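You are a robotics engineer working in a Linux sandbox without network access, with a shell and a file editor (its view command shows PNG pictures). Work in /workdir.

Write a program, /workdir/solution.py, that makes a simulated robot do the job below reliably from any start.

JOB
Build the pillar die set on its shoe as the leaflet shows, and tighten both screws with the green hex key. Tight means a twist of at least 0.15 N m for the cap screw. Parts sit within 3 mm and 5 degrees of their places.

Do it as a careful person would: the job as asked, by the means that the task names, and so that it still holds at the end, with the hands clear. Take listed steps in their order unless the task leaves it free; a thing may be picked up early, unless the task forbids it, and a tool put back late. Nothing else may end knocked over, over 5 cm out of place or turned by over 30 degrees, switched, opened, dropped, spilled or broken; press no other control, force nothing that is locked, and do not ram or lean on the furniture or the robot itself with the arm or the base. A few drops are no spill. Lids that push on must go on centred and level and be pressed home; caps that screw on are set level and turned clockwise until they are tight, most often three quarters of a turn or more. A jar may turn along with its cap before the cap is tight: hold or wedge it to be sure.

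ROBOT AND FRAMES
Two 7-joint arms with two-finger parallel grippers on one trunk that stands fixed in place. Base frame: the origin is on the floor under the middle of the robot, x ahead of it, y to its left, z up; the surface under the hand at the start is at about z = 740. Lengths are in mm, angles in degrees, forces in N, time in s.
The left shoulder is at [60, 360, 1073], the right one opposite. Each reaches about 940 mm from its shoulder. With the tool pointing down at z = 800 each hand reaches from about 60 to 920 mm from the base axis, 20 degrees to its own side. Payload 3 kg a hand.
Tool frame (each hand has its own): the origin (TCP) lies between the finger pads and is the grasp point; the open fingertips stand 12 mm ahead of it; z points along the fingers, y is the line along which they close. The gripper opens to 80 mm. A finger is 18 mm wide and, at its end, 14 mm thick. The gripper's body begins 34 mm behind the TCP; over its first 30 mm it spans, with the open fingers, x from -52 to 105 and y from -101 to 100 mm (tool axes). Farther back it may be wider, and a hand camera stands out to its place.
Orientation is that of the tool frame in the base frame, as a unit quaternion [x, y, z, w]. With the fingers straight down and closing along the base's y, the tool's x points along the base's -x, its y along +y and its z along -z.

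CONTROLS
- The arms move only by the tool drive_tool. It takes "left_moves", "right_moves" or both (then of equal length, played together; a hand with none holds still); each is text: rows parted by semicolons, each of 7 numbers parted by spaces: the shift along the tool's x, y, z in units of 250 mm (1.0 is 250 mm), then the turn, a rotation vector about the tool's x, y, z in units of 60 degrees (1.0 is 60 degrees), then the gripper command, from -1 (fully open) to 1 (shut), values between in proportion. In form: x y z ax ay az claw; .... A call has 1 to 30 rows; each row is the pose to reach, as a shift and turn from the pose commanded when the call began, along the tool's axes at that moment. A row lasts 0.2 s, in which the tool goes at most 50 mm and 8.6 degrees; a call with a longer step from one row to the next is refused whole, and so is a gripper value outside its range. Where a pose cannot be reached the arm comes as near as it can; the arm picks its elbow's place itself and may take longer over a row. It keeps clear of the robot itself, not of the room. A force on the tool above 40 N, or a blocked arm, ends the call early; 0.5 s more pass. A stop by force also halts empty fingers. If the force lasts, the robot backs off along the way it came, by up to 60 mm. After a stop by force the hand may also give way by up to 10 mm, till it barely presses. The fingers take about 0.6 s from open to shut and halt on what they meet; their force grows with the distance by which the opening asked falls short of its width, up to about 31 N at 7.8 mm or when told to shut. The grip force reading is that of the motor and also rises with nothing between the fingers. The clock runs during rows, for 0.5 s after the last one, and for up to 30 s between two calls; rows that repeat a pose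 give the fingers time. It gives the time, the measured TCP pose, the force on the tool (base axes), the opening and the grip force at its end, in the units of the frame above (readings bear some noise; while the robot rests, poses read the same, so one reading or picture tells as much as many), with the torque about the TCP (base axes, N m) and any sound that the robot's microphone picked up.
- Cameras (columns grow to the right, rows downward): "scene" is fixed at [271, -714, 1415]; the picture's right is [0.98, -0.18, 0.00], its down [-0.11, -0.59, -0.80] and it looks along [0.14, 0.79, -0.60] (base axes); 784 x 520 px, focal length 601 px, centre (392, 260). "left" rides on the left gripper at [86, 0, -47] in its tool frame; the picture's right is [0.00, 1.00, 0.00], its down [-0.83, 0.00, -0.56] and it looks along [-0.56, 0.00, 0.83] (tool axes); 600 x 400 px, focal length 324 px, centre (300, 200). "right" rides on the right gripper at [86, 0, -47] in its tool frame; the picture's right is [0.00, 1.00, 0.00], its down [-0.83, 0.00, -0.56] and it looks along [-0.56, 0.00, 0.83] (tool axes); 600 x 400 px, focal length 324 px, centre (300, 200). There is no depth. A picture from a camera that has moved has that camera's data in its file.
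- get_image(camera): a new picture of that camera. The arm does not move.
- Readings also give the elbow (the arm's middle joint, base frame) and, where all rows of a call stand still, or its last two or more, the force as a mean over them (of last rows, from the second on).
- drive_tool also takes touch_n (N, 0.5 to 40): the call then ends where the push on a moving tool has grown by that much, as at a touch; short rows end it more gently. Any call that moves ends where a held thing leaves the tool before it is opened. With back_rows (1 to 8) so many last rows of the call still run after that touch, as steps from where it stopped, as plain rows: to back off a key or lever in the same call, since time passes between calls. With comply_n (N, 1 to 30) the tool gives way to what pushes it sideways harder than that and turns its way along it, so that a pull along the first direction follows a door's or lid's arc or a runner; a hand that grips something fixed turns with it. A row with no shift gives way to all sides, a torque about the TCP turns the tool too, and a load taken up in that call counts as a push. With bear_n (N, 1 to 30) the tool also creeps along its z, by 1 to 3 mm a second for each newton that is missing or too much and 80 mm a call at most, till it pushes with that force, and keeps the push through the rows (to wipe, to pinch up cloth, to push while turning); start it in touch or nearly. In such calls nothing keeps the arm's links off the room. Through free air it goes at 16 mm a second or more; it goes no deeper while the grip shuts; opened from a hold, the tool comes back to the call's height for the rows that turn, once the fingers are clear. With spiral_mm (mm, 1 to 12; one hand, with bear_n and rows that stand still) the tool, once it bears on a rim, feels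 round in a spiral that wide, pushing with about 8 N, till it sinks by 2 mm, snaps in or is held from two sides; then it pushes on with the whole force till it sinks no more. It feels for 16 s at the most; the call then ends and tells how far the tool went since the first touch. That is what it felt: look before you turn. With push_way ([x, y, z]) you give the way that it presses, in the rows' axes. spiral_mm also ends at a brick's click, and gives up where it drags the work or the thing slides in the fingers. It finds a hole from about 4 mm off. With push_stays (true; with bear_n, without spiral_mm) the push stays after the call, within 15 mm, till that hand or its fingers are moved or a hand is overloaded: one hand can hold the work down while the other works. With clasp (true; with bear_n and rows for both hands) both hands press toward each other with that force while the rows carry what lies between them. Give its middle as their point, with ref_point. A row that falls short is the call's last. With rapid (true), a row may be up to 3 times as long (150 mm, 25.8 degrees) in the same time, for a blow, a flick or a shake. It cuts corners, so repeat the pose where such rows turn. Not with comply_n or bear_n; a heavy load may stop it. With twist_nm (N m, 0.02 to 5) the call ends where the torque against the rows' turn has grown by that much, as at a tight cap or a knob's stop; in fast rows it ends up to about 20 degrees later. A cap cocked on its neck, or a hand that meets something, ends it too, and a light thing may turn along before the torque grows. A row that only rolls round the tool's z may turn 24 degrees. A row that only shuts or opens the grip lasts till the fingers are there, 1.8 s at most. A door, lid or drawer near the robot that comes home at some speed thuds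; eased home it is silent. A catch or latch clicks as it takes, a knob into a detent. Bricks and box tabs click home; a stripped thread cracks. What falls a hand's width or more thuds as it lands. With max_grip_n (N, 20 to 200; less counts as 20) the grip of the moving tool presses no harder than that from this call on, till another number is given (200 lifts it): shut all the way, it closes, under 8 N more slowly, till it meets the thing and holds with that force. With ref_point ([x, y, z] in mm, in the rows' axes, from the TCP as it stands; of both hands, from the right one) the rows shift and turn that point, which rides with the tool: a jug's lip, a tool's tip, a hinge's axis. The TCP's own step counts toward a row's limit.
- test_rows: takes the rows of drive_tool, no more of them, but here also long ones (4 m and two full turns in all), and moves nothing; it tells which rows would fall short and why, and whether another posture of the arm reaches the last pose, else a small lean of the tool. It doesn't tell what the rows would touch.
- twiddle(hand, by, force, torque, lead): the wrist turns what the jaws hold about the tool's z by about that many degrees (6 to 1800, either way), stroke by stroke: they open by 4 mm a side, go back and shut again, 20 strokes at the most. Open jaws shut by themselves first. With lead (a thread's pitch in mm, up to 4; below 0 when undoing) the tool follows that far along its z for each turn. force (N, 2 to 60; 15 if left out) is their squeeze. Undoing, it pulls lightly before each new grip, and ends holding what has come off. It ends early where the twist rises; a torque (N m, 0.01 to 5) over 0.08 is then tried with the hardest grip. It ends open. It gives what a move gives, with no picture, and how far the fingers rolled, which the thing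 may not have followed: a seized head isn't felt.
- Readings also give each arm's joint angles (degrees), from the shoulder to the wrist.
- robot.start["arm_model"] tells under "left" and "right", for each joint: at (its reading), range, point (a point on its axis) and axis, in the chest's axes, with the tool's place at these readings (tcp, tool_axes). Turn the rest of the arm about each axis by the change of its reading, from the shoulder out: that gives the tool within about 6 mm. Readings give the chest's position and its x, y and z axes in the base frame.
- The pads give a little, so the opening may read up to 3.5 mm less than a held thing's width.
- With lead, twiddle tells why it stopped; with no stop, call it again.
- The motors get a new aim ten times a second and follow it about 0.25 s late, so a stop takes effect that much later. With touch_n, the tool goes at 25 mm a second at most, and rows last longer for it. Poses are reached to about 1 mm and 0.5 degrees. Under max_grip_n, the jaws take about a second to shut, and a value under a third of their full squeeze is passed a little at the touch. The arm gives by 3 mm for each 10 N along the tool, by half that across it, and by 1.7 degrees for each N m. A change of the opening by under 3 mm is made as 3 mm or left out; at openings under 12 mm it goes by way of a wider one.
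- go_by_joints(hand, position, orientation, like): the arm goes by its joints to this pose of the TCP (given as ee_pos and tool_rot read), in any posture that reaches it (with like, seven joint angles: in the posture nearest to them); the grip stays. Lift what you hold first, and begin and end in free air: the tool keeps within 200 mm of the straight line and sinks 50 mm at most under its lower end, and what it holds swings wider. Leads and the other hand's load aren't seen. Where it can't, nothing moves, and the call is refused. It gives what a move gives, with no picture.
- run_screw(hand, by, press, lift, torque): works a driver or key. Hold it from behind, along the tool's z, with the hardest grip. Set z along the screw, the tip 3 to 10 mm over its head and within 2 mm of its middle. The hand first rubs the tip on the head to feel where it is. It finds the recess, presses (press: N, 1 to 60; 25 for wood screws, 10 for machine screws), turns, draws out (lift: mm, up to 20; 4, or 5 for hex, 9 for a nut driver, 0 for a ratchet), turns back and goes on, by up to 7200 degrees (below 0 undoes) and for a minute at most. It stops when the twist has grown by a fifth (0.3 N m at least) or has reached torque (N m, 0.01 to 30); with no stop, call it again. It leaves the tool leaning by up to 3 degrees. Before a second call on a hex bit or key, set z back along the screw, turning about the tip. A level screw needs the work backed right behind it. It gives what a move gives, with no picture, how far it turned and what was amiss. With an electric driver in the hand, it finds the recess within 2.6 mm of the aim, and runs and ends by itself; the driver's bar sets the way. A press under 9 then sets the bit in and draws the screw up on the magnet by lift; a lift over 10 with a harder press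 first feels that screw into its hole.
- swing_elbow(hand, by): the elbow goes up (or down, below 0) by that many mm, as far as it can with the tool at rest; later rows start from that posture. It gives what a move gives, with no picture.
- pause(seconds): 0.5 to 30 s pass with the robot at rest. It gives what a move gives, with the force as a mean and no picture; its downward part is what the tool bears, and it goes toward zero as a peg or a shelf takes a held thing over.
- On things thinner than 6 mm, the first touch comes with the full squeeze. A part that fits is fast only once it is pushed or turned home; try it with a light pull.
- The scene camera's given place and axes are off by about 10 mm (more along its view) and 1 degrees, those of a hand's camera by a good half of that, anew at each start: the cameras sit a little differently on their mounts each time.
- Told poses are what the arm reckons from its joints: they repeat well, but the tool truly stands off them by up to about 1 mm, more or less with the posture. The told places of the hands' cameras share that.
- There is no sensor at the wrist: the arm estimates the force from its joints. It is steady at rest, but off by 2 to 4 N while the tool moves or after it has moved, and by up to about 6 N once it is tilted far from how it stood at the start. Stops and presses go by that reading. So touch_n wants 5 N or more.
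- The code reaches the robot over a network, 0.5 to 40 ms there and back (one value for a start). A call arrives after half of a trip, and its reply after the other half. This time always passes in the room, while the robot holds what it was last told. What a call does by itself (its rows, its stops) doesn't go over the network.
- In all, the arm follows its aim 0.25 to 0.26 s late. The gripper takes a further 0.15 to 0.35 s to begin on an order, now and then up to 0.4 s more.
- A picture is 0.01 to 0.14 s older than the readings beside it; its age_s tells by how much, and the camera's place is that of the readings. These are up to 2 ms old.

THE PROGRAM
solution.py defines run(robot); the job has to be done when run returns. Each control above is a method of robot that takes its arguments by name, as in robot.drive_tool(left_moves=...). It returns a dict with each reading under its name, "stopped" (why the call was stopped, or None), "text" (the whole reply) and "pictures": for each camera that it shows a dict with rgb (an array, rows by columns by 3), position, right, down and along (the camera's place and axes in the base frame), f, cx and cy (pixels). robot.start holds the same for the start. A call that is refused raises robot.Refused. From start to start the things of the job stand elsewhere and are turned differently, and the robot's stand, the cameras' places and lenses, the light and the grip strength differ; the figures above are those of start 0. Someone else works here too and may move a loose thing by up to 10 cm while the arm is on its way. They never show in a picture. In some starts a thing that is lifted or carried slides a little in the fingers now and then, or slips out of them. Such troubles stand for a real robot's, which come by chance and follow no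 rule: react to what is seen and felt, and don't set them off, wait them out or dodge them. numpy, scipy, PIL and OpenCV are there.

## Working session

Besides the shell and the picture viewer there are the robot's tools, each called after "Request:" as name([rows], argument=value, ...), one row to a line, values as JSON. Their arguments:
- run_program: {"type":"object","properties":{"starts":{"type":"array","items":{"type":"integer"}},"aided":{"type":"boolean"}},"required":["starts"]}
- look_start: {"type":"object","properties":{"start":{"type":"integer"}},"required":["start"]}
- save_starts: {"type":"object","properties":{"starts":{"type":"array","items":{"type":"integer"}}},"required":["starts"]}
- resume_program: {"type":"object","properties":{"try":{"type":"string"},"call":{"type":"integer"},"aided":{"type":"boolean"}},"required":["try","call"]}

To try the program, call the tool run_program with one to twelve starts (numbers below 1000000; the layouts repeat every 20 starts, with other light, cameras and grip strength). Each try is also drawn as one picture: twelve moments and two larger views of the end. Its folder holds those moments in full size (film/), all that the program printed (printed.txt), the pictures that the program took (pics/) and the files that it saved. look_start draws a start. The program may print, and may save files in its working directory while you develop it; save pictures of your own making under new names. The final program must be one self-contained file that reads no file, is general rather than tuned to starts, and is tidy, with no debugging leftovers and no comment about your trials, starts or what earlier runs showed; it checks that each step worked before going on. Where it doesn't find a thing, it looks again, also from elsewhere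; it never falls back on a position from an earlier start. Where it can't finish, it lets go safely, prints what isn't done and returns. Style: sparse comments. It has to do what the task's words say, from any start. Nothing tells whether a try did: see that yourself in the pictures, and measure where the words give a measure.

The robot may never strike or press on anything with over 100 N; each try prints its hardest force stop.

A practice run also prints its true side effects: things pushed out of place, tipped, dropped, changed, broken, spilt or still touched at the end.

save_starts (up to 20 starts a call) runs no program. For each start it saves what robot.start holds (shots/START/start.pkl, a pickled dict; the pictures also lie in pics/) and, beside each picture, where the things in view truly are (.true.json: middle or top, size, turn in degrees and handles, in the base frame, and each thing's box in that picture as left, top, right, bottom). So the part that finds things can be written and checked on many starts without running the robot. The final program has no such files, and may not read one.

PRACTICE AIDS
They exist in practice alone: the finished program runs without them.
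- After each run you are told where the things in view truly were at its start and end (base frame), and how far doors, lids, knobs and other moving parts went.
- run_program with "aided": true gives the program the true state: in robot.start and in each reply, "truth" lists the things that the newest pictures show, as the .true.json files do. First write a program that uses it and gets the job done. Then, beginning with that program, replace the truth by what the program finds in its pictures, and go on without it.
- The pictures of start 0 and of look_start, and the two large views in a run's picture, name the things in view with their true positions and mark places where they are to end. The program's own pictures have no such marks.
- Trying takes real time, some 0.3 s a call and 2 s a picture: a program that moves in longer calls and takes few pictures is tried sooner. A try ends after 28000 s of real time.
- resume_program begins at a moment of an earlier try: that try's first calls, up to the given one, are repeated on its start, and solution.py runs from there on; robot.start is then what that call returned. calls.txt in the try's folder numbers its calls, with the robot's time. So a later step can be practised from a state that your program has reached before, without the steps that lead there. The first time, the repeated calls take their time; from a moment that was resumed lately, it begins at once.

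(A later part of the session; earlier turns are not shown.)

Request:
run_program(starts=[0], aided=true)

```text
start 0: the program ran to its end; ended at 16 s after 18 calls; force stops 0; side effects: none; picture: runs/002_start0/film.png
truly, at the start (base frame, mm): guide pillar middle [607.0, 272.0, 809.0], turned -90.0 degrees; dowel middle [607.0, 187.0, 775.0], turned -90.0 degrees; urethane spring middle [551.0, 255.0, 777.0], turned -169.0 degrees; guide bush middle [407.0, 268.0, 767.0], turned -123.0 degrees; guide pillar middle [607.0, 227.0, 809.0], turned -90.0 degrees; dowel middle [607.0, 153.0, 775.0], turned -90.0 degrees; urethane spring middle [487.0, 209.0, 777.0], turned 63.0 degrees; guide bush middle [565.0, 139.0, 767.0], turned -100.0 degrees; die plate middle [372.0, -14.0, 757.0], turned -104.0 degrees; die button middle [387.0, 90.0, 762.0], turned 75.0 degrees; stripper bridge middle [518.0, -290.0, 757.0], turned 58.0 degrees; blue top plate middle [597.0, 10.0, 759.0], turned -90.0 degrees; headed punch middle [387.0, -133.0, 774.0], turned -57.0 degrees; shank plate middle [432.0, -221.0, 771.0], turned -1.0 degrees; cap screw middle [616.0, 121.0, 757.0], turned -75.0 degrees; cap screw middle [627.0, -105.0, 757.0], turned -142.0 degrees
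truly, at the end (base frame, mm): dowel middle [607.0, 187.0, 775.0], turned -90.0 degrees; urethane spring middle [551.0, 255.0, 777.0], turned -169.0 degrees; guide bush middle [407.0, 268.0, 767.0], turned -123.0 degrees; guide pillar middle [607.0, 227.0, 809.0], turned -90.0 degrees; dowel middle [607.0, 153.0, 775.0], turned -90.0 degrees; urethane spring middle [487.0, 209.0, 777.0], turned 63.0 degrees; guide bush middle [565.0, 139.0, 767.0], turned -100.0 degrees; die plate middle [372.0, -14.0, 757.0], turned -104.0 degrees; die button middle [387.0, 90.0, 762.0], turned 75.0 degrees; stripper bridge middle [518.0, -290.0, 757.0], turned 58.0 degrees; blue top plate middle [597.0, 10.0, 759.0], turned -90.0 degrees; headed punch middle [387.0, -133.0, 774.0], turned -57.0 degrees; shank plate middle [432.0, -221.0, 771.0], turned -1.0 degrees; cap screw middle [616.0, 121.0, 757.0], turned -75.0 degrees; cap screw middle [627.0, -105.0, 757.0], turned -142.0 degrees; die shoe middle [480.0, 10.0, 763.0], turned -90.0 degrees
tre': [387.0, 90.0, 762.0], 'size': [22.0, 22.0, 20.0], 'yaw': 75.0, 'tilt': 0, 'foot_top_z': [752.0, 772.0]}, {'name': 'stripper bridge', 'centre': [518.0, -290.0, 757.0], 'size': [76.0, 28.0, 18.0], 'yaw': 58.0, 'tilt': 13, 'foot_top_z': [740.0, 774.0]}, {'name': 'blue top plate', 'centre': [597.0, 10.0, 759.0], 'size': [168.0, 52.0, 14.0], 'yaw': -90.0, 'tilt': 0, 'foot_top_z': [752.0, 766.0]}, {'name': 'headed punch', 'centre': [387.0, -133.0, 774.0], 'size': [18.0, 18.0, 45.0], 'yaw': -57.0, 'tilt': 0, 'foot_top_z': [752.0, 797.0]}, {'name': 'shank plate', 'centre': [432.0, -221.0, 771.0], 'size': [76.0, 30.0, 38.0], 'yaw': -1.0, 'tilt': 0, 'foot_top_z': [752.0, 790.0]}, {'name': 'cap screw', 'centre': [616.0, 121.0, 757.0], 'size':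 [13.0, 13.0, 28.0], 'yaw': -75.0, 'tilt': 81, 'foot_top_z': [747.0, 767.0]}, {'name': 'cap screw', 'centre': [627.0, -105.0, 757.0], 'size': [13.0, 13.0, 28.0], 'yaw': -142.0, 'tilt': 81, 'foot_top_z': [747.0, 767.0]}]
1.4391698837280273 None 1.6 [499.8, -300.6, 1099.7] []
t: 1.6
left_ee_pos: [442.8, 295.6, 1046.4]
left_tool_rot: [0.0, 1.0, 0.0, 0.0]
left_force: [0.1, -0.2, 0.1]
left_wrist_torque: [-0.05, 0.02, 0.01]
left_width: 80.0
left_grasp_force: 0.1
left_joint angles: [4.5, -26.6, 4.8, 149.4, 2.6, 57.1, 7.5]
left_elbow: [-7.9, 358.2, 1392.1]
right_ee_pos: [499.8, -300.6, 1099.7]
right_tool_rot: [0.0, 1.0, 0.0, 0.0]
right_force: [1.1, 0.6, 1.5]
right_wrist_torque: [-0.1, 0.16, 0.14]
right_width: 80.0
right_grasp_force: 0.0
right_joint angles: [11.6, -19.2, -3.5, 134.8, -1.3, 64.4, 8.8]
right_elbow: [35.1, -370.0, 1397.9]
right joints allow a turn about the tool's z of: [120.0, -260.0]
chest position: [-0.0, 0.0, 1073.0]
chest axes: [[1.0, -0.0001, 0.0], [0.0001, 1.0, 0.0], [0.0, 0.0, 1.0]]
2.0357956886291504 None 3.5 [649.6, 190.3, 999.4] []
img 0.816046953201294 None
1.1661913394927979 None 4.6 [680.6, 119.6, 959.9] []
img 0.6887948513031006 None
1.5382328033447266 None 5.9 [680.4, 251.3, 960.8] []
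img 1.3327760696411133 None
1.4260377883911133 None 7.4 [659.6, 98.7, 899.7] []
img 0.8284969329833984 None
1.610499382019043 None 8.9 [660.0, 230.7, 920.0] []
img 0.7520043849945068 None
1.9148614406585693 None 10.6 [719.8, 129.5, 999.3] []
img 0.6978404521942139 None
1.4045312404632568 None 11.9 [719.6, 260.4, 1000.6] []
img 1.1188380718231201 None
taken dict_keys(['stopped', 'text', 'taken', 'truth', 'pictures'])
2.2253808975219727 None 13.8 [500.1, 299.8, 1049.8] []
2.7146735191345215 None 16.1 [519.0, 10.1, 900.7] []
```

```bash
cd /workdir; ls -R runs | head -60; cat runs/002_start0/calls.txt; head -c 1500 runs/002_start0/printed.txt
```

```text
runs:
002_start0

runs/002_start0:
calls.txt
film
film.png
pics
printed.txt
solution.py

runs/002_start0/film:
00_0s.png
01_0s.png
02_6s.png
03_6s.png
04_6s.png
05_6s.png
06_12s.png
07_12s.png
08_12s.png
09_12s.png
10_16s.png
11_16s.png

runs/002_start0/pics:
000_left.json
000_left.png
000_right.json
000_right.png
000_scene.json
000_scene.png
003_left.json
003_left.png
005_left.json
005_left.png
008_left.json
008_left.png
010_left.json
010_left.png
012_left.json
012_left.png
014_left.json
014_left.png
017_left.json
017_left.png
020_left.json
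020_left.png
1 1.6 s drive_tool
2 3.5 s drive_tool
3 3.5 s get_image
4 4.6 s drive_tool
5 4.6 s get_image
6 5.9 s drive_tool
7 5.9 s get_image
8 7.4 s drive_tool
9 7.4 s get_image
10 8.9 s drive_tool
11 8.9 s get_image
12 10.6 s drive_tool
13 10.6 s get_image
14 11.9 s drive_tool
15 11.9 s get_image
16 13.8 s drive_tool
17 16.1 s drive_tool
18 16.1 s get_image
['Refused', 'start']
[{'name': 'guide pillar', 'centre': [607.0, 272.0, 809.0], 'size': [16.0, 16.0, 112.0], 'yaw': -90.0, 'tilt': 0, 'foot_top_z': [753.0, 865.0]}, {'name': 'dowel', 'centre': [607.0, 187.0, 775.0], 'size': [10.0, 10.0, 45.0], 'yaw': -90.0, 'tilt': 0, 'foot_top_z': [753.0, 798.0]}, {'name': 'urethane spring', 'centre': [551.0, 255.0, 777.0], 'size': [30.0, 30.0, 50.0], 'yaw': -169.0, 'tilt': 0, 'foot_top_z': [752.0, 802.0]}, {'name': 'guide bush', 'centre': [407.0, 268.0, 767.0], 'size': [31.0, 31.0, 30.0], 'yaw': -123.0, 'tilt': 0, 'foot_top_z': [752.0, 782.0]}, {'name': 'guide pillar', 'centre': [607.0, 227.0, 809.0], 'size': [16.0, 16.0, 112.0], 'yaw': -90.0, 'tilt': 0, 'foot_top_z': [753.0, 865.0]}, {'name': 'dowel', 'centre': [607.0, 153.0, 775.0], 'size': [10.0, 10.0, 45.0], 'yaw': -90.0, 'tilt': 0, 'foot_top_z': [753.0, 798.0]}, {'name': 'urethane spring', 'centre': [487.0, 209.0, 777.0], 'size': [30.0, 30.0, 50.0], 'yaw': 63.0, 'tilt': 0, 'foot_top_z': [752.0, 802.0]}, {'name': 'guide bush', 'centre': [565.0, 139.0, 767.0], 'size': [31.0, 31.0, 30.0], 'yaw': -100.0, 'tilt': 0, 'foot_top_z': [752.0, 782.0]}, {'name': 'die plate', 'centre': [372.0, -14.0, 757.0], 'size': [78.0, 52.0, 12.0], 'yaw': -104.0, 'tilt': 20, 'foot_top_z': [740.0, 775.0]}, {'name': 'die button', 'centre': [387.0, 90.0, 762.0], 'size': [22.0, 22.0, 20.0], 'yaw': 75.0, 'tilt': 0, 'foot_top_z': [752.0, 772.0]}, {'name':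 'stripper bridge', 'centre': [518.0, -290.0, 757.0], 'size': [
```

```bash
cd /workdir; python3 -c "
from PIL import Image
W=Image.new('RGB',(1800,1200))
for i,n in enumerate([3,5,8,10,12,14,17]):
    W.paste(Image.open(f'runs/002_start0/pics/{n:03d}_left.png').rotate(180),((i%3)*600,(i//3)*400))
W.paste(Image.open(f'runs/002_start0/pics/020_left.png').rotate(180),(600,800))
W.save('/tmp/m.png')
"
```

```text
(no output)
```

View /tmp/m.png

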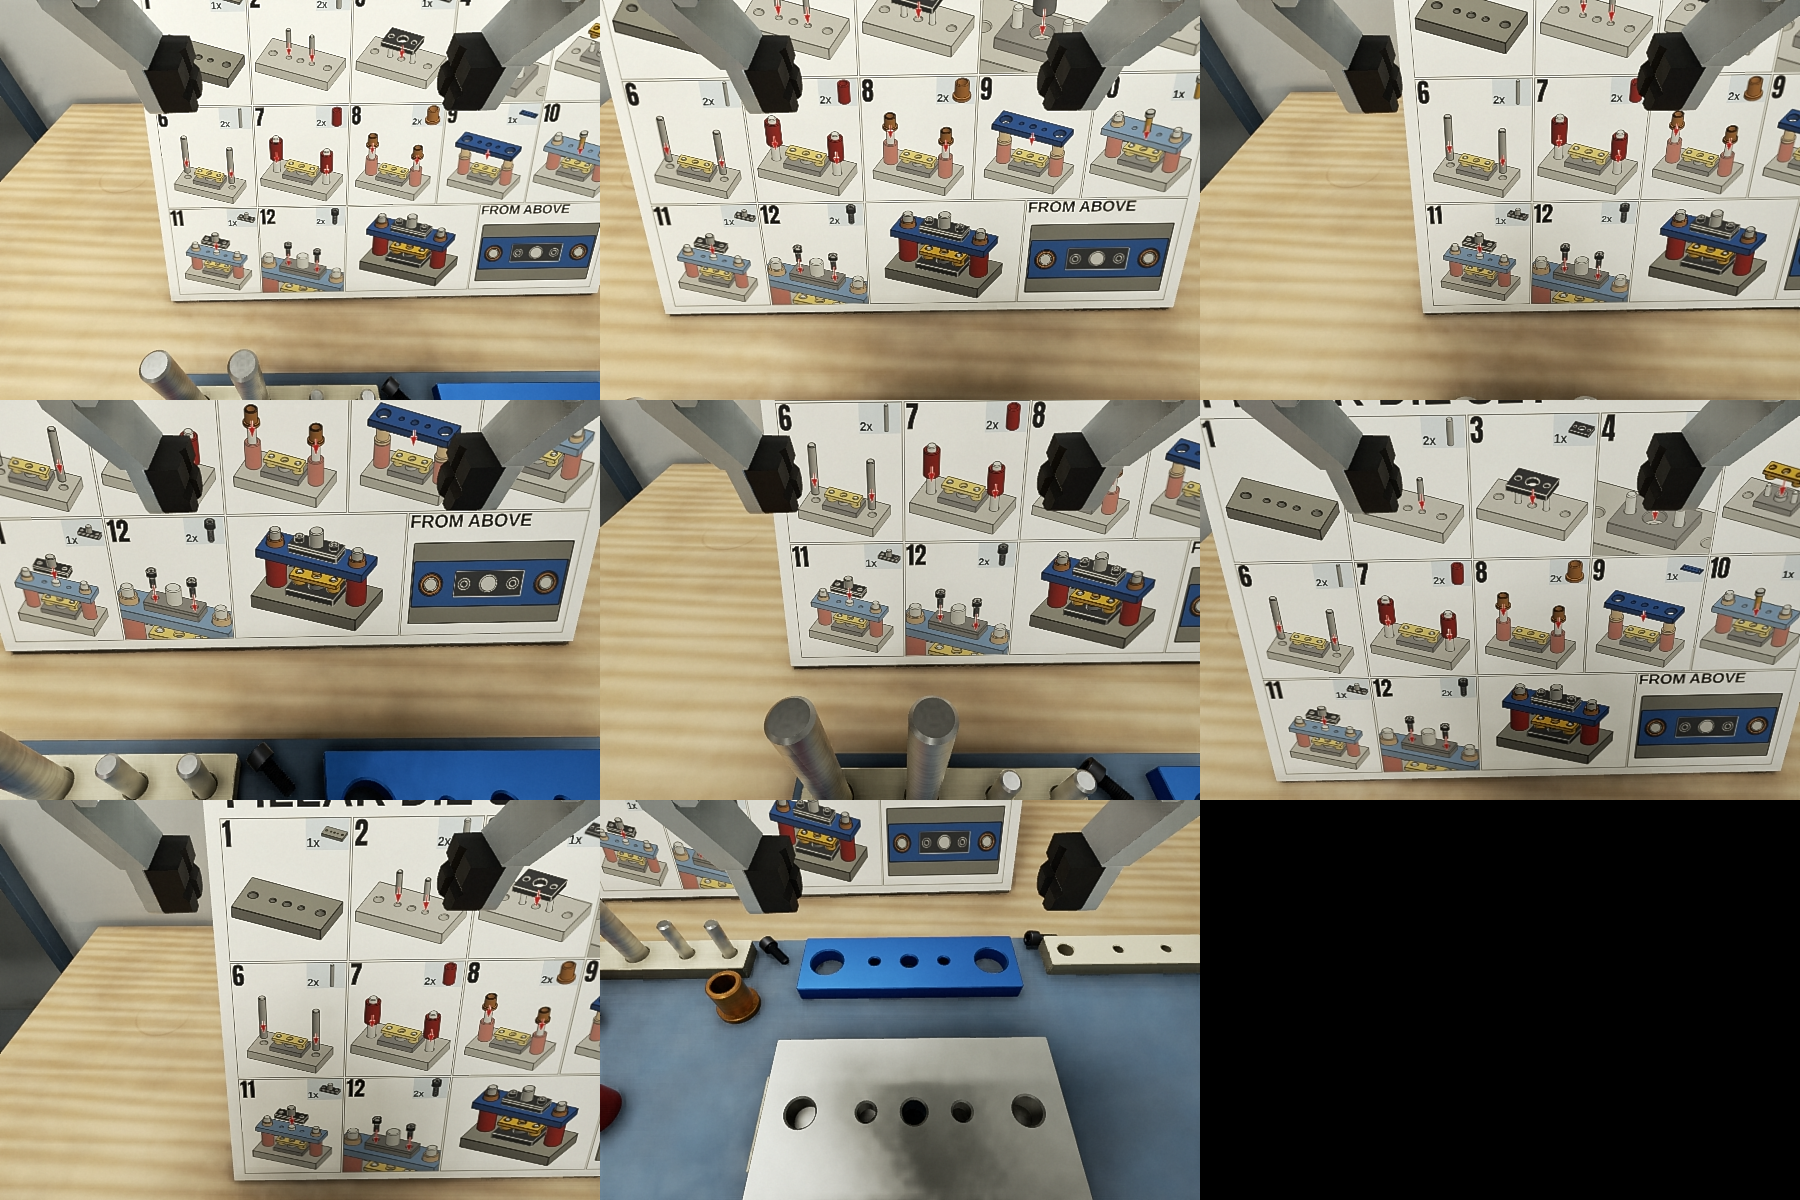

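```bash
cd /workdir; cat > solution.py <<'E'
import numpy as np, time, pickle
from scipy.spatial.transform import Rotation as Rot

def run(robot):
    st = {'r': robot.start}
    shots=[]
    def pose(h):
        r = st['r']
        return np.array(r[h+'_ee_pos']), Rot.from_quat(r[h+'_tool_rot'])
    def move(h, p, R, g=-1):
        p0, R0 = pose(h)
        d = R0.inv().apply(np.array(p)-p0); w = (R0.inv()*R).as_rotvec(degrees=True)
        n = int(max(1, np.ceil(np.linalg.norm(d)/45), np.ceil(np.linalg.norm(w)/8)))
        rows = ['%f %f %f %f %f %f %f' % (*(d*k/n/250), *(w*k/n/60), g) for k in list(range(1, n+1))+[n]]
        t=time.time()
        r = robot.drive_tool(**{h+'_moves': ';'.join(rows)})
        st['r'] = r
        print(round(time.time()-t,1), r['stopped'], r['t'], np.round(p,1), r[h+'_ee_pos'], r[h+'_tool_rot'], r[h+'_force'], r[h+'_joint angles'])
        return r
    def shot(h):
        r = robot.get_image(camera=h)
        shots.append((h, r['pictures'][h], {k:v for k,v in st['r'].items() if k!='pictures'}, r.get('truth')))
    down = Rot.from_quat([0, 1, 0, 0])
    def look(h, tgt, dist, pitch=0, yaw=0):
        R = Rot.from_euler('z', yaw, degrees=True)*Rot.from_euler('y', pitch, degrees=True)*down
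        al = R.apply([-0.56, 0, 0.83]); c = np.array(tgt)-dist*al
        p = c-R.apply([86, 0, -47])
        move(h, p, R); shot(h)
    move('right', [480, -400, 1050], down)
    look('left', [880, 60, 905], 190, -20)
    look('left', [880, 0, 905], 190, -20)
    look('left', [830, 120, 850], 190, -20)
    look('left', [830, 20, 850], 190, -20)
    move('left', [560, 200, 1000], down)
    look('left', [480, 10, 774], 160, 0)
    look('left', [480, 10, 774], 200, 33)
    look('left', [387, 90, 762], 130, 0)
    look('left', [372, -14, 757], 140, 0)
    look('left', [407, 268, 767], 140, 0)
    look('left', [487, 209, 777], 150, 0)
    move('left', [560, 200, 950], down)
    look('left', [607, 170, 777], 230, 0)
    look('left', [597, 10, 766], 160, 0)
    move('left', [480, 300, 1050], down)
    look('right', [387, -133, 774], 150, 0)
    look('right', [432, -221, 774], 140, 0)
    look('right', [518, -290, 757], 140, 0)
    move('right', [500, -200, 950], down)
    look('right', [607, -230, 800], 230, 0)
    look('right', [600, -240, 800], 220, -25)
    move('right', [500, -100, 950], down)
    look('right', [627, -105, 757], 150, 10)
    look('right', [607, -150, 757], 250, 33)
    pickle.dump(shots, open('shots.pkl', 'wb'))
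E
```

```text
(no output)
```

Request:
run_program(starts=[0], aided=true)

```text
start 0: the program ran to its end; ended at 42 s after 44 calls; force stops 0; side effects: none; picture: runs/003_start0/film.png
truly, at the start (base frame, mm): guide pillar middle [607.0, 272.0, 809.0], turned -90.0 degrees; dowel middle [607.0, 187.0, 775.0], turned -90.0 degrees; urethane spring middle [551.0, 255.0, 777.0], turned -169.0 degrees; guide bush middle [407.0, 268.0, 767.0], turned -123.0 degrees; guide pillar middle [607.0, 227.0, 809.0], turned -90.0 degrees; dowel middle [607.0, 153.0, 775.0], turned -90.0 degrees; urethane spring middle [487.0, 209.0, 777.0], turned 63.0 degrees; guide bush middle [565.0, 139.0, 767.0], turned -100.0 degrees; die plate middle [372.0, -14.0, 757.0], turned -104.0 degrees; die button middle [387.0, 90.0, 762.0], turned 75.0 degrees; stripper bridge middle [518.0, -290.0, 757.0], turned 58.0 degrees; blue top plate middle [597.0, 10.0, 759.0], turned -90.0 degrees; headed punch middle [387.0, -133.0, 774.0], turned -57.0 degrees; shank plate middle [432.0, -221.0, 771.0], turned -1.0 degrees; cap screw middle [616.0, 121.0, 757.0], turned -75.0 degrees; cap screw middle [627.0, -105.0, 757.0], turned -142.0 degrees
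truly, at the end (base frame, mm): guide pillar middle [607.0, 272.0, 809.0], turned -90.0 degrees; dowel middle [607.0, 187.0, 775.0], turned -90.0 degrees; urethane spring middle [551.0, 255.0, 777.0], turned -169.0 degrees; guide bush middle [407.0, 268.0, 767.0], turned -123.0 degrees; guide pillar middle [607.0, 227.0, 809.0], turned -90.0 degrees; dowel middle [607.0, 153.0, 775.0], turned -90.0 degrees; urethane spring middle [487.0, 209.0, 777.0], turned 63.0 degrees; guide bush middle [565.0, 139.0, 767.0], turned -100.0 degrees; die plate middle [372.0, -14.0, 757.0], turned -104.0 degrees; die button middle [387.0, 90.0, 762.0], turned 75.0 degrees; stripper bridge middle [518.0, -290.0, 757.0], turned 58.0 degrees; blue top plate middle [597.0, 10.0, 759.0], turned -90.0 degrees; headed punch middle [387.0, -133.0, 774.0], turned -57.0 degrees; shank plate middle [432.0, -221.0, 771.0], turned -1.0 degrees; cap screw middle [616.0, 121.0, 757.0], turned -75.0 degrees; cap screw middle [627.0, -105.0, 757.0], turned -142.0 degrees
, 888.4] [0.0, 0.958, 0.001, -0.286] [0.8, -1.2, -0.8] [14.3, 36.9, 20.8, 94.5, 5.6, 78.7, 31.9]
2.4 None 16.7 [400.2  90.  822.9] [399.9, 90.3, 822.4] [0.001, 1.0, -0.001, 0.001] [0.1, -2.2, -1.1] [19.0, 12.2, 17.3, 149.6, -10.9, 19.0, 46.2]
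2.1 None 18.0 [379.6 -14.  826.2] [379.4, -14.7, 826.1] [0.0, 1.0, 0.001, 0.0] [-0.4, 0.1, -0.5] [29.5, 18.4, 18.2, 138.3, -13.6, 24.9, 59.3]
3.1 None 20.1 [414.6 268.  836.2] [414.3, 268.7, 835.7] [0.0, 1.0, 0.0, 0.0] [-0.4, -1.6, 0.0] [3.8, 1.3, 10.5, 162.1, -0.8, 16.6, 15.1]
1.7 None 21.5 [489.  209.  854.5] [489.4, 209.1, 854.3] [0.0, 1.0, 0.001, -0.001] [0.3, -1.8, -2.1] [7.0, 8.8, 11.7, 146.1, -4.3, 25.5, 22.5]
1.8 None 22.8 [560 200 950] [559.6, 200.3, 951.1] [0.0, 1.0, 0.001, -0.001] [0.6, 0.1, 0.0] [6.0, 5.6, 11.8, 130.9, -1.7, 43.7, 19.0]
1.9 None 23.7 [564.2 170.  920.9] [564.4, 169.3, 920.6] [-0.001, 1.0, 0.0, 0.001] [-1.5, 0.2, 0.6] [8.1, 11.1, 12.6, 129.0, -3.8, 40.1, 23.4]
2.2 None 25.2 [593.4  10.  851.8] [593.0, 9.7, 852.1] [-0.001, 1.0, 0.0, 0.001] [-1.0, -1.1, -0.5] [21.2, 32.8, 12.8, 107.3, -10.6, 41.1, 40.2]
3.4 None 27.8 [ 480  300 1050] [481.2, 301.1, 1049.2] [0.0, 1.0, -0.002, 0.001] [0.2, -2.2, -0.3] [3.1, -19.8, 4.6, 143.1, 2.2, 56.6, 6.2]
3.1 None 30.1 [ 389.  -133.   851.5] [388.6, -132.7, 851.7] [0.0, 1.0, 0.0, 0.0] [-0.2, -1.2, 0.4] [21.7, 2.2, 12.6, 156.3, -1.4, 21.6, 35.7]
1.7 None 31.4 [ 439.6 -221.   843.2] [440.4, -221.9, 842.7] [0.0, 1.0, 0.0, 0.0] [0.9, 0.1, 0.2] [13.6, 4.5, 6.0, 155.3, -1.2, 20.2, 20.8]
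1.8 None 32.7 [ 525.6 -290.   826.2] [525.2, -290.7, 826.2] [0.0, 1.0, 0.0, -0.001] [0.6, 0.6, 0.5] [6.5, 14.9, 1.9, 142.9, -1.2, 22.4, 9.3]
2.0 None 34.2 [ 500 -200  950] [499.9, -198.4, 950.3] [0.0, 1.0, 0.0, 0.0] [0.8, 0.2, 0.4] [13.1, -3.0, 7.1, 141.9, 0.5, 41.0, 19.8]
1.4 None 35.4 [ 564.2 -230.   943.9] [563.9, -231.3, 943.2] [0.0, 1.0, 0.0, -0.001] [0.3, -0.7, 1.2] [10.0, 5.7, 4.3, 132.1, -0.6, 42.3, 14.8]
2.5 None 37.1 [ 509.  -240.   907.2] [509.3, -239.3, 907.7] [-0.001, 0.976, 0.0, 0.217] [1.2, 0.9, 0.6] [7.5, 1.0, -0.8, 152.5, -61.2, 3.2, 67.2]
2.5 None 38.9 [ 500 -100  950] [500.6, -99.3, 949.8] [0.003, 1.0, 0.002, 0.0] [1.4, 0.0, 1.4] [19.6, 3.7, 10.9, 133.7, -0.8, 42.6, 31.4]
2.3 None 40.6 [ 642.4 -105.   833. ] [642.3, -105.8, 833.1] [-0.003, 0.996, -0.002, -0.087] [1.2, 0.9, 0.1] [15.9, 37.8, 7.8, 99.0, -1.5, 52.8, 23.2]
1.8 None 42.0 [ 649.1 -150.   921. ] [649.4, -149.4, 921.9] [0.001, 0.96, 0.0, -0.281] [0.6, -0.5, -0.5] [10.4, 43.9, 9.0, 73.8, 3.7, 93.7, 17.9]
```

```bash
cd /workdir; ls runs/003_start0; cat > dev/mont.py <<'E'
import sys,glob
from PIL import Image, ImageDraw
def mont(files,out,cols=3,rot=True,scale=1.0):
    ims=[Image.open(f).convert('RGB') for f in files]
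    w=int(600*scale);h=int(400*scale)
    W=Image.new('RGB',(w*cols,h*((len(ims)+cols-1)//cols)))
    for i,(im,f) in enumerate(zip(ims,files)):
        if rot and 'scene' not in f: im=im.rotate(180)
        im=im.resize((w,h),Image.LANCZOS)
        ImageDraw.Draw(im).text((3,3),f.split('/')[-1],fill=(255,0,255))
        W.paste(im,((i%cols)*w,(i//cols)*h))
    W.save(out)
if __name__=='__main__':
    d=sys.argv[1]; a=int(sys.argv[2]); b=int(sys.argv[3])
    fs=sorted(f for f in glob.glob(d+'/pics/*.png') if not f.split('/')[-1].startswith('000'))
    print(len(fs))
    mont(fs[a:b],sys.argv[4] if len(sys.argv)>4 else '/tmp/m.png',cols=int(sys.argv[5]) if len(sys.argv)>5 else 3, scale=float(sys.argv[6]) if len(sys.argv)>6 else 1)
E
python3 dev/mont.py runs/003_start0 0 9 /tmp/m.png; python3 dev/mont.py runs/003_start0 9 19 /tmp/m2.png 3
```

```text
calls.txt
film
film.png
pics
printed.txt
shots.pkl
solution.py
19
19
```

View /tmp/m.png

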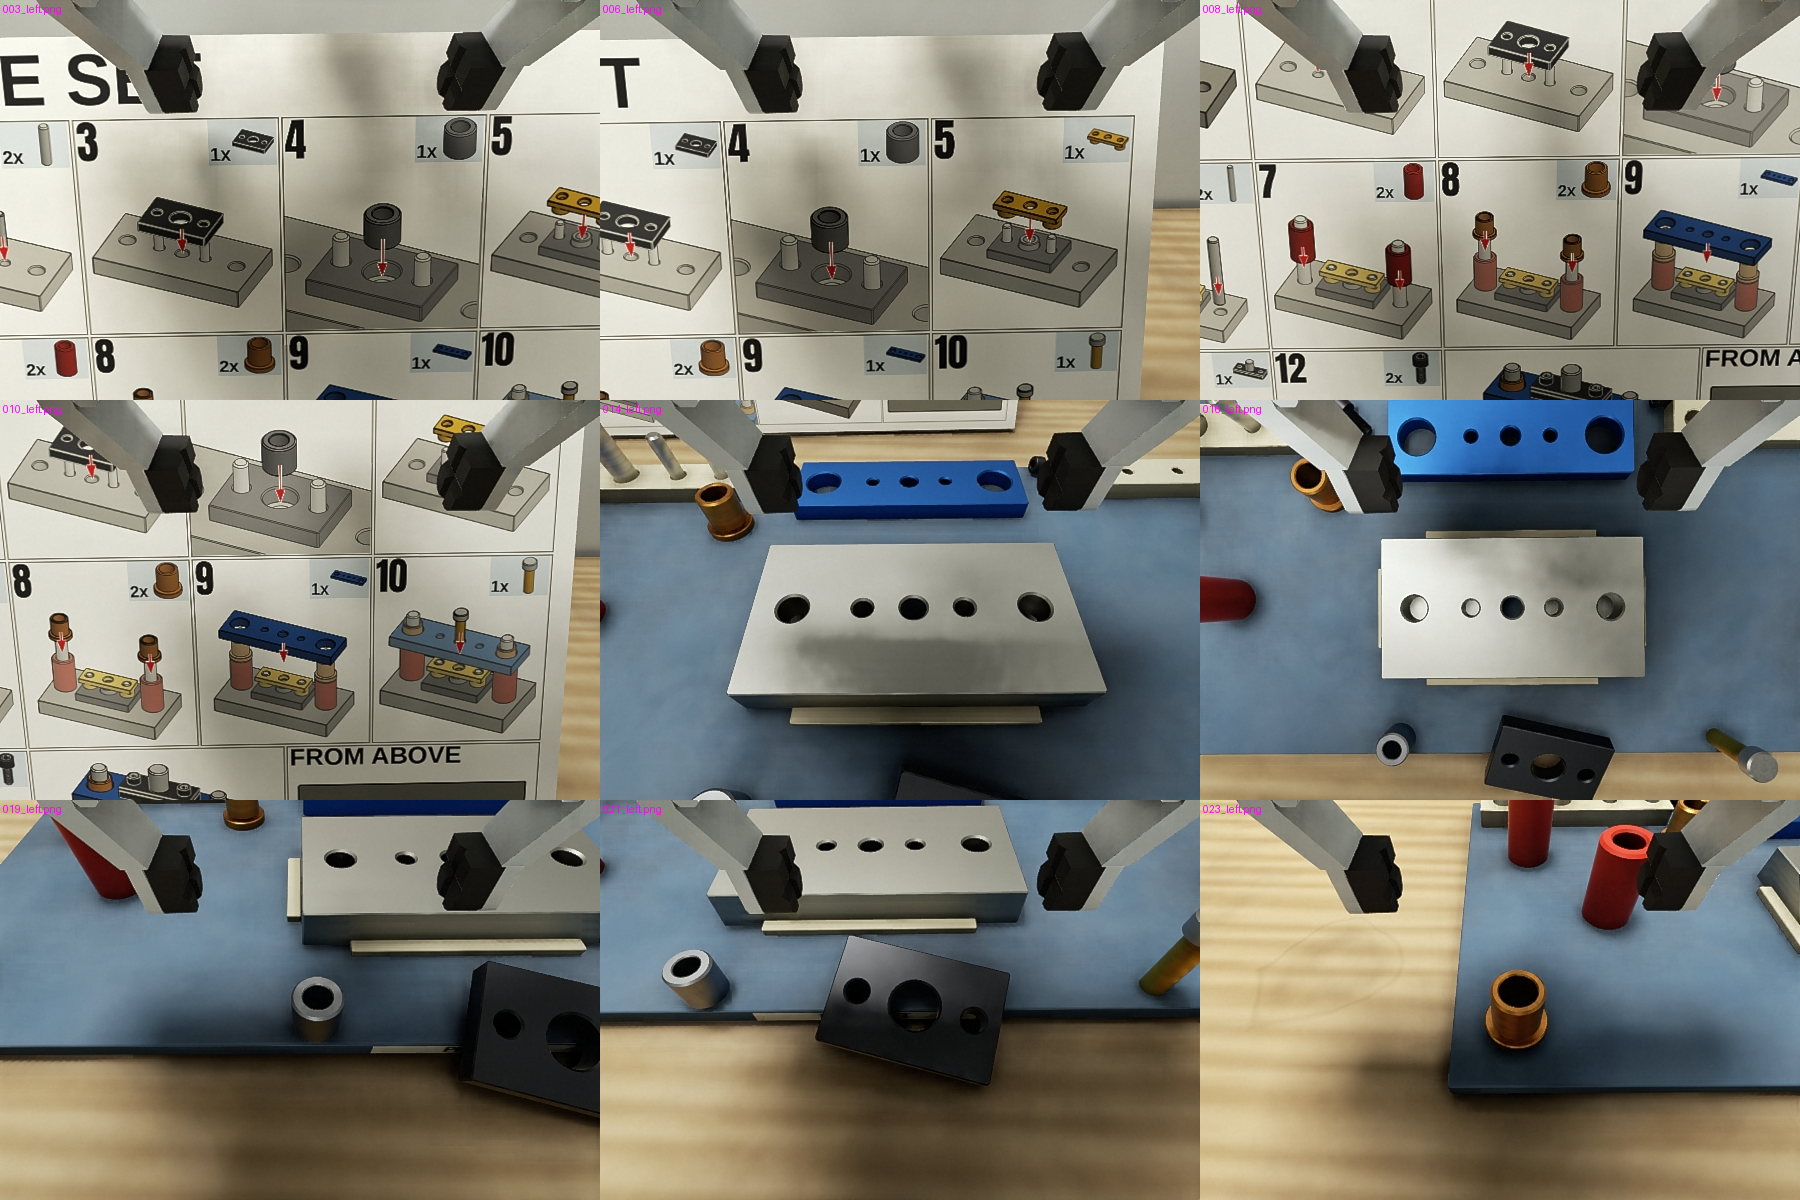

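View /tmp/m2.png

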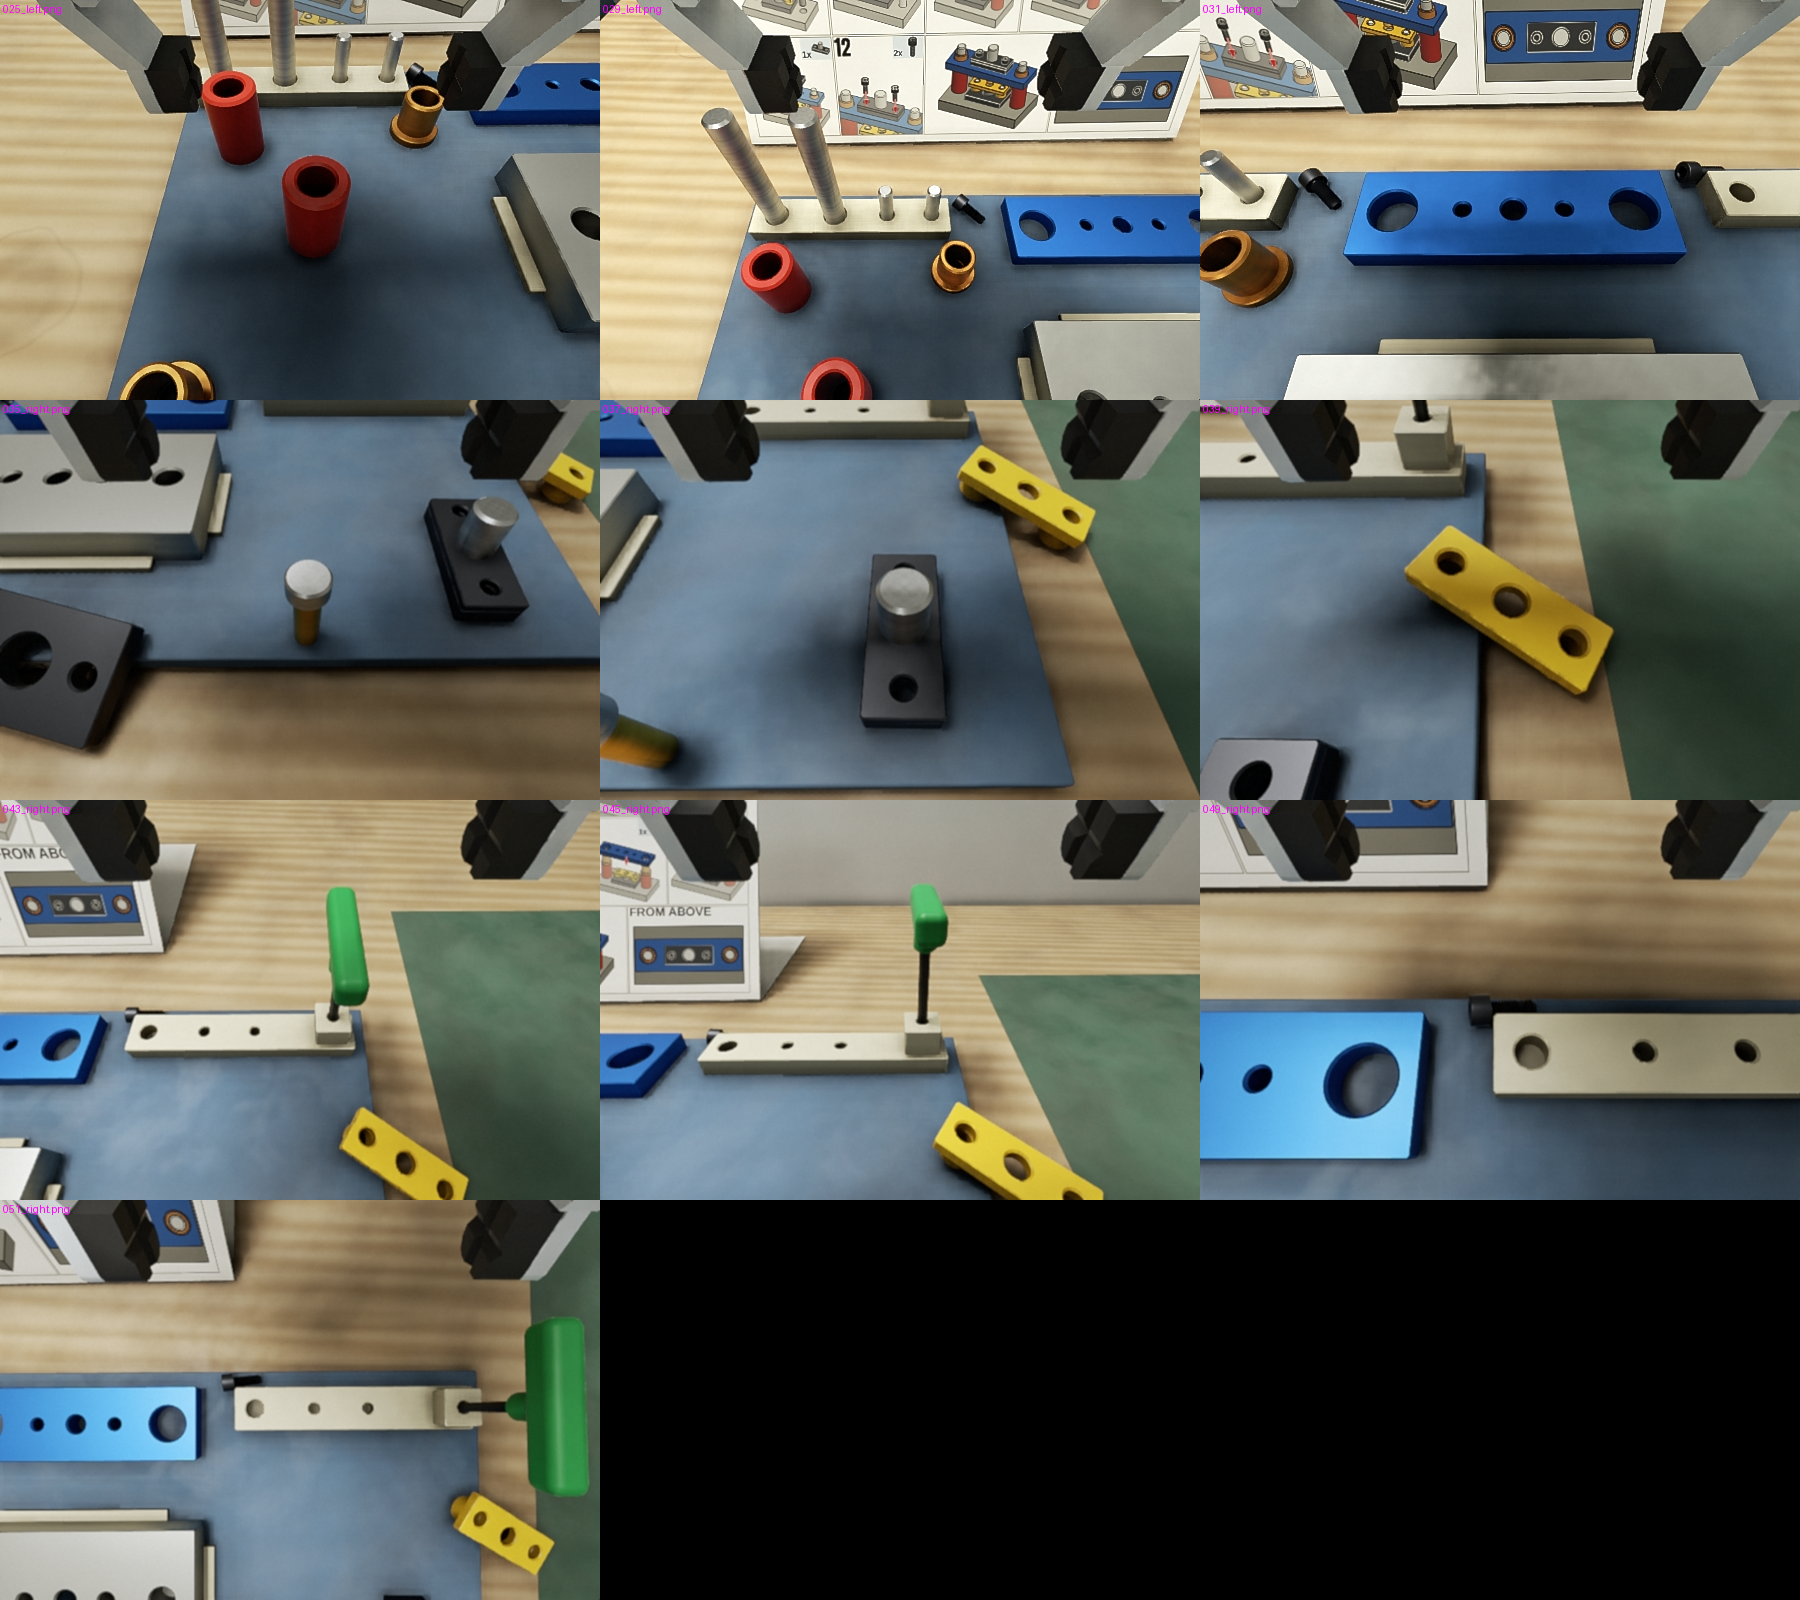

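```bash
cd /workdir; which gcc g++ cc; python3 -c "
import cv2,scipy,numpy;print(cv2.__version__,scipy.__version__,numpy.__version__)"; pip list 2>/dev/null | head -30; cat > /tmp/k.py <<'E'
import pickle,numpy as np
from scipy.spatial.transform import Rotation as Rot
d=pickle.load(open('shots/0/start.pkl','rb'))
sh=pickle.load(open('runs/003_start0/shots.pkl','rb'))
def fk(m,q):
    T=np.eye(4)
    for i in range(7):
        a=np.array(m['axis'][i]);a/=np.linalg.norm(a);p=np.array(m['point'][i])
        R=Rot.from_rotvec(a*np.radians(q[i]-m['at'][i])).as_matrix()
        A=np.eye(4);A[:3,:3]=R;A[:3,3]=p-R@p;T=T@A
    return T[:3,:3]@m['tcp']+T[:3,3]+[0,0,1073],T[:3,:3]@np.array(m['tool_axes']).T
for h,pic,r,tr in sh:
    p,R=fk(d['arm_model'][h],r[h+'_joint angles'])
    Rm=Rot.from_quat(r[h+'_tool_rot']).as_matrix()
    C=np.array([pic['right'],pic['down'],pic['along']]).T
    print(h,np.round(p-r[h+'_ee_pos'],1),np.round(np.degrees(Rot.from_matrix(R.T@Rm).as_rotvec()),2),np.round(Rm.T@(np.array(pic['position'])-r[h+'_ee_pos']),2),np.round((Rm.T@C)[:,2],4),pic['age_s'])
print(pic['position'],pic['right'],pic['f'],pic['rgb'].dtype)
for s in range(20):
    d=pickle.load(open(f'shots/{s}/start.pkl','rb'))
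    o=[]
    for h in('left','right'):
        pic=d['pictures'][h];Rm=Rot.from_quat(d[h+'_tool_rot']).as_matrix()
        o+=[np.round(Rm.T@(np.array(pic['position'])-d[h+'_ee_pos']),1),np.round(Rm.T@pic['along'],3),pic['f'],pic['rgb'].shape[:2]]
    print(s,*o,d['pictures']['scene']['f'],d['chest position'],d['arm_model']['left']['point'][0])
E
python3 /tmp/k.py
```

```text
4.12.0 1.16.1 2.3.5
left [-0.5 -0.5  0. ] [-0.04 -0.02 -0.02] [ 84.5    0.72 -47.63] [-5.619e-01  4.000e-04  8.271e-01] 0.023
left [ 0.   0.7 -0.2] [ 0.04 -0.05  0.03] [ 84.31   0.42 -47.56] [-5.624e-01 -2.000e-04  8.268e-01] 0.048
left [0.3 0.2 0.1] [ 0.12 -0.02  0.07] [ 84.53   0.45 -47.34] [-0.5617  0.0016  0.8273] 0.026
left [0.4 0.2 0.5] [0.01 0.01 0.05] [ 84.15   0.42 -47.52] [-5.618e-01  4.000e-04  8.273e-01] 0.028
left [-0.2 -0.2  0. ] [ 0.04  0.03 -0.05] [ 84.4   0.8 -47.9] [-5.626e-01  4.000e-04  8.268e-01] 0.03
left [-0.1  0.  -0.2] [0.1  0.03 0.1 ] [ 85.11   0.44 -48.12] [-0.5633  0.0026  0.8262] 0.048
left [-0.4  0.4 -0.6] [ 0.02 -0.11  0.06] [ 84.61   0.43 -47.97] [-5.623e-01 -1.000e-04  8.270e-01] 0.042
left [ 0.5  0.4 -0.2] [-0.02 -0.06  0.08] [ 84.4   0.8 -48.1] [-5.616e-01  4.000e-04  8.274e-01] 0.027
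left [ 0.5 -0.5  0.1] [-0.02  0.03  0.03] [ 84.4   0.5 -47.8] [-5.614e-01  8.000e-04  8.275e-01] 0.021
left [-0.3  0.3 -0.5] [ 0.   -0.01  0.04] [ 84.4    0.6  -47.93] [-0.5627  0.      0.8267] 0.04
left [0.3 0.1 0.1] [-0.01  0.02 -0.09] [ 84.4    1.17 -47.87] [-5.620e-01 -3.000e-04  8.271e-01] 0.044
left [-0.   0.7 -0.6] [ 0.07 -0.13  0.03] [ 84.4    0.87 -48.07] [-5.613e-01  4.000e-04  8.276e-01] 0.029
right [ 0.7 -0.3  0.2] [-0.05 -0.01 -0.1 ] [ 84.5   1.4 -46.9] [-5.624e-01  1.000e-04  8.269e-01] 0.051
right [ 0.7 -0.3  0.2] [ 0.06  0.01 -0.09] [ 84.6   0.9 -46.7] [-0.5615  0.001   0.8275] 0.036
right [-0.7  1.  -0.5] [ 0.   -0.07  0.15] [ 84.69   1.5  -46.83] [-5.626e-01  6.000e-04  8.268e-01] 0.031
right [ 0.2 -0.2  0.1] [ 0.    0.03 -0.07] [ 84.49   1.3  -46.63] [-5.623e-01 -3.000e-04  8.270e-01] 0.024
right [ 0.2 -0.6  0.1] [-0.01  0.04 -0.07] [ 85.09   1.39 -46.54] [-5.629e-01 -1.000e-04  8.266e-01] 0.042
right [-0.   0.4  0.4] [ 0.02  0.01 -0.07] [ 84.58   1.36 -47.36] [-0.5619 -0.      0.8272] 0.031
right [0.1 0.3 0.3] [-0.02  0.08  0.07] [ 84.54   1.16 -47.28] [-0.5621  0.0013  0.8271] 0.026
[ 603.7 -148.1 1007.3] [2.3e-03 1.0e+00 7.0e-04] 324.5 uint8
0 [ 84.6   0.8 -47.9] [-0.562  0.     0.827] 324.5 (400, 600) [ 84.6   1.2 -46.9] [-0.562 -0.     0.827] 324.5 (400, 600) 600.7 [-0.0, 0.0, 1073.0] [60.0, 360.0, 0.0]
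1 [ 86.9   0.5 -48.3] [-0.562  0.     0.827] 324.5 (400, 600) [ 87.7   0.2 -46.8] [-0.563  0.001  0.827] 324.5 (400, 600) 603.1 [0.0, 0.1, 1073.0] [60.0, 360.0, 0.0]
2 [ 85.8   1.2 -47.9] [-0.561 -0.     0.828] 324.5 (400, 600) [ 86.3   1.2 -47.1] [-0.562  0.     0.827] 324.5 (400, 600) 578.1 [-0.2, 0.0, 1073.0] [60.0, 360.0, 0.0]
3 [ 86.7   0.5 -47.8] [-0.562  0.     0.827] 324.5 (400, 600) [ 86.8  -0.1 -47.2] [-0.563  0.     0.827] 324.5 (400, 600) 714.3 [-0.1, 0.2, 1073.2] [60.0, 360.0, 0.0]
4 [ 85.1   1.  -48.3] [-0.561 -0.     0.828] 324.5 (400, 600) [ 85.1   1.4 -46.8] [-0.561 -0.001  0.828] 324.5 (400, 600) 605.5 [0.0, 0.1, 1073.0] [60.0, 360.0, 0.0]
5 [ 86.8  -0.9 -47.9] [-0.562  0.001  0.827] 324.5 (400, 600) [ 86.4  -1.2 -46.9] [-0.562  0.001  0.827] 324.5 (400, 600) 714.3 [0.3, 0.1, 1072.9] [60.0, 360.0, 0.0]
6 [ 87.   -0.5 -47.7] [-0.563  0.001  0.826] 324.5 (400, 600) [ 87.2  -0.8 -47. ] [-0.563 -0.     0.827] 324.5 (400, 600) 622.2 [0.0, 0.1, 1073.0] [60.0, 360.0, 0.0]
7 [ 85.4   1.1 -48. ] [-0.563  0.     0.826] 324.5 (400, 600) [ 85.9   1.7 -46.9] [-0.563 -0.     0.826] 324.5 (400, 600) 541.1 [0.1, 0.1, 1073.0] [60.0, 360.0, 0.0]
8 [ 86.9  -0.  -48. ] [-0.561 -0.002  0.828] 324.5 (400, 600) [ 87.2  -0.5 -47. ] [-0.562 -0.002  0.827] 324.5 (400, 600) 641.7 [0.0, 0.2, 1073.0] [60.0, 360.0, 0.0]
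9 [ 87.1   1.  -47.9] [-0.563 -0.001  0.827] 324.5 (400, 600) [ 87.6   0.1 -46.9] [-0.563 -0.     0.827] 324.5 (400, 600) 529.6 [0.1, -0.1, 1073.0] [60.0, 360.0, 0.0]
10 [ 86.9  -0.2 -47.9] [-0.563 -0.     0.827] 324.5 (400, 600) [ 87.1  -0.8 -47.1] [-0.562  0.001  0.827] 324.5 (400, 600) 714.3 [-0.1, 0.1, 1073.0] [60.0, 360.0, 0.0]
11 [ 84.4  -0.2 -47.8] [-0.561 -0.001  0.828] 324.5 (400, 600) [ 84.1   0.5 -46.9] [-0.561 -0.001  0.828] 324.5 (400, 600) 714.3 [-0.1, 0.2, 1073.1] [60.0, 360.0, 0.0]
12 [ 85.6  -0.9 -47.9] [-0.562  0.     0.827] 324.5 (400, 600) [ 85.1  -1.1 -47.1] [-0.562  0.     0.827] 324.5 (400, 600) 629.2 [0.1, -0.1, 1073.0] [60.0, 360.0, 0.0]
13 [ 86.1  -1.2 -48. ] [-0.561 -0.     0.828] 324.5 (400, 600) [ 85.6  -1.2 -46.7] [-0.562  0.001  0.827] 324.5 (400, 600) 714.3 [0.1, 0.0, 1072.9] [60.0, 360.0, 0.0]
14 [ 87.2   0.2 -47.8] [-0.563  0.001  0.826] 324.5 (400, 600) [ 87.3  -0.5 -46.9] [-0.563  0.001  0.826] 324.5 (400, 600) 714.3 [-0.1, 0.1, 1073.2] [60.0, 360.0, 0.0]
15 [ 86.8  -0.6 -47.7] [-0.563  0.     0.826] 324.5 (400, 600) [ 86.8  -0.7 -47.2] [-0.564 -0.001  0.826] 324.5 (400, 600) 714.3 [-0.0, 0.1, 1073.0] [60.0, 360.0, 0.0]
16 [ 86.2   1.  -48. ] [-0.561 -0.002  0.828] 324.5 (400, 600) [ 86.7   0.9 -46.9] [-0.562 -0.001  0.828] 324.5 (400, 600) 588.8 [-0.1, -0.1, 1073.1] [60.0, 360.0, 0.0]
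17 [ 85.8   1.4 -48.1] [-0.561 -0.     0.828] 324.5 (400, 600) [ 86.2   1.8 -46.7] [-0.562 -0.     0.827] 324.5 (400, 600) 611.3 [-0.1, 0.1, 1073.1] [60.0, 360.0, 0.0]
18 [ 87.4   0.9 -46.3] [-0.563  0.     0.827] 324.5 (400, 600) [ 85.1   1.2 -47.2] [-0.563 -0.     0.827] 324.5 (400, 600) 618.4 [0.0, 0.1, 1073.0] [60.0, 360.0, 0.0]
19 [ 86.3  -0.9 -47.7] [-0.562 -0.002  0.827] 324.5 (400, 600) [ 86.1  -1.6 -46.6] [-0.562 -0.001  0.827] 324.5 (400, 600) 714.3 [-0.0, -0.1, 1073.0] [60.0, 360.0, 0.0]which: no gcc in (/usr/local/sbin:/usr/local/bin:/usr/sbin:/usr/bin:/sbin:/bin)
which: no g++ in (/usr/local/sbin:/usr/local/bin:/usr/sbin:/usr/bin:/sbin:/bin)
which: no cc in (/usr/local/sbin:/usr/local/bin:/usr/sbin:/usr/bin:/sbin:/bin)
```

```bash
cd /workdir; python3 -c "
import sys; sys.path.insert(0,'dev')
from mont import mont
mont([f'shots/{s}/pics/000_{h}.png' for s in range(1,16) for h in ('left','right')],'/tmp/m.png',cols=6,scale=0.55)
"
```

```text
(no output)
```

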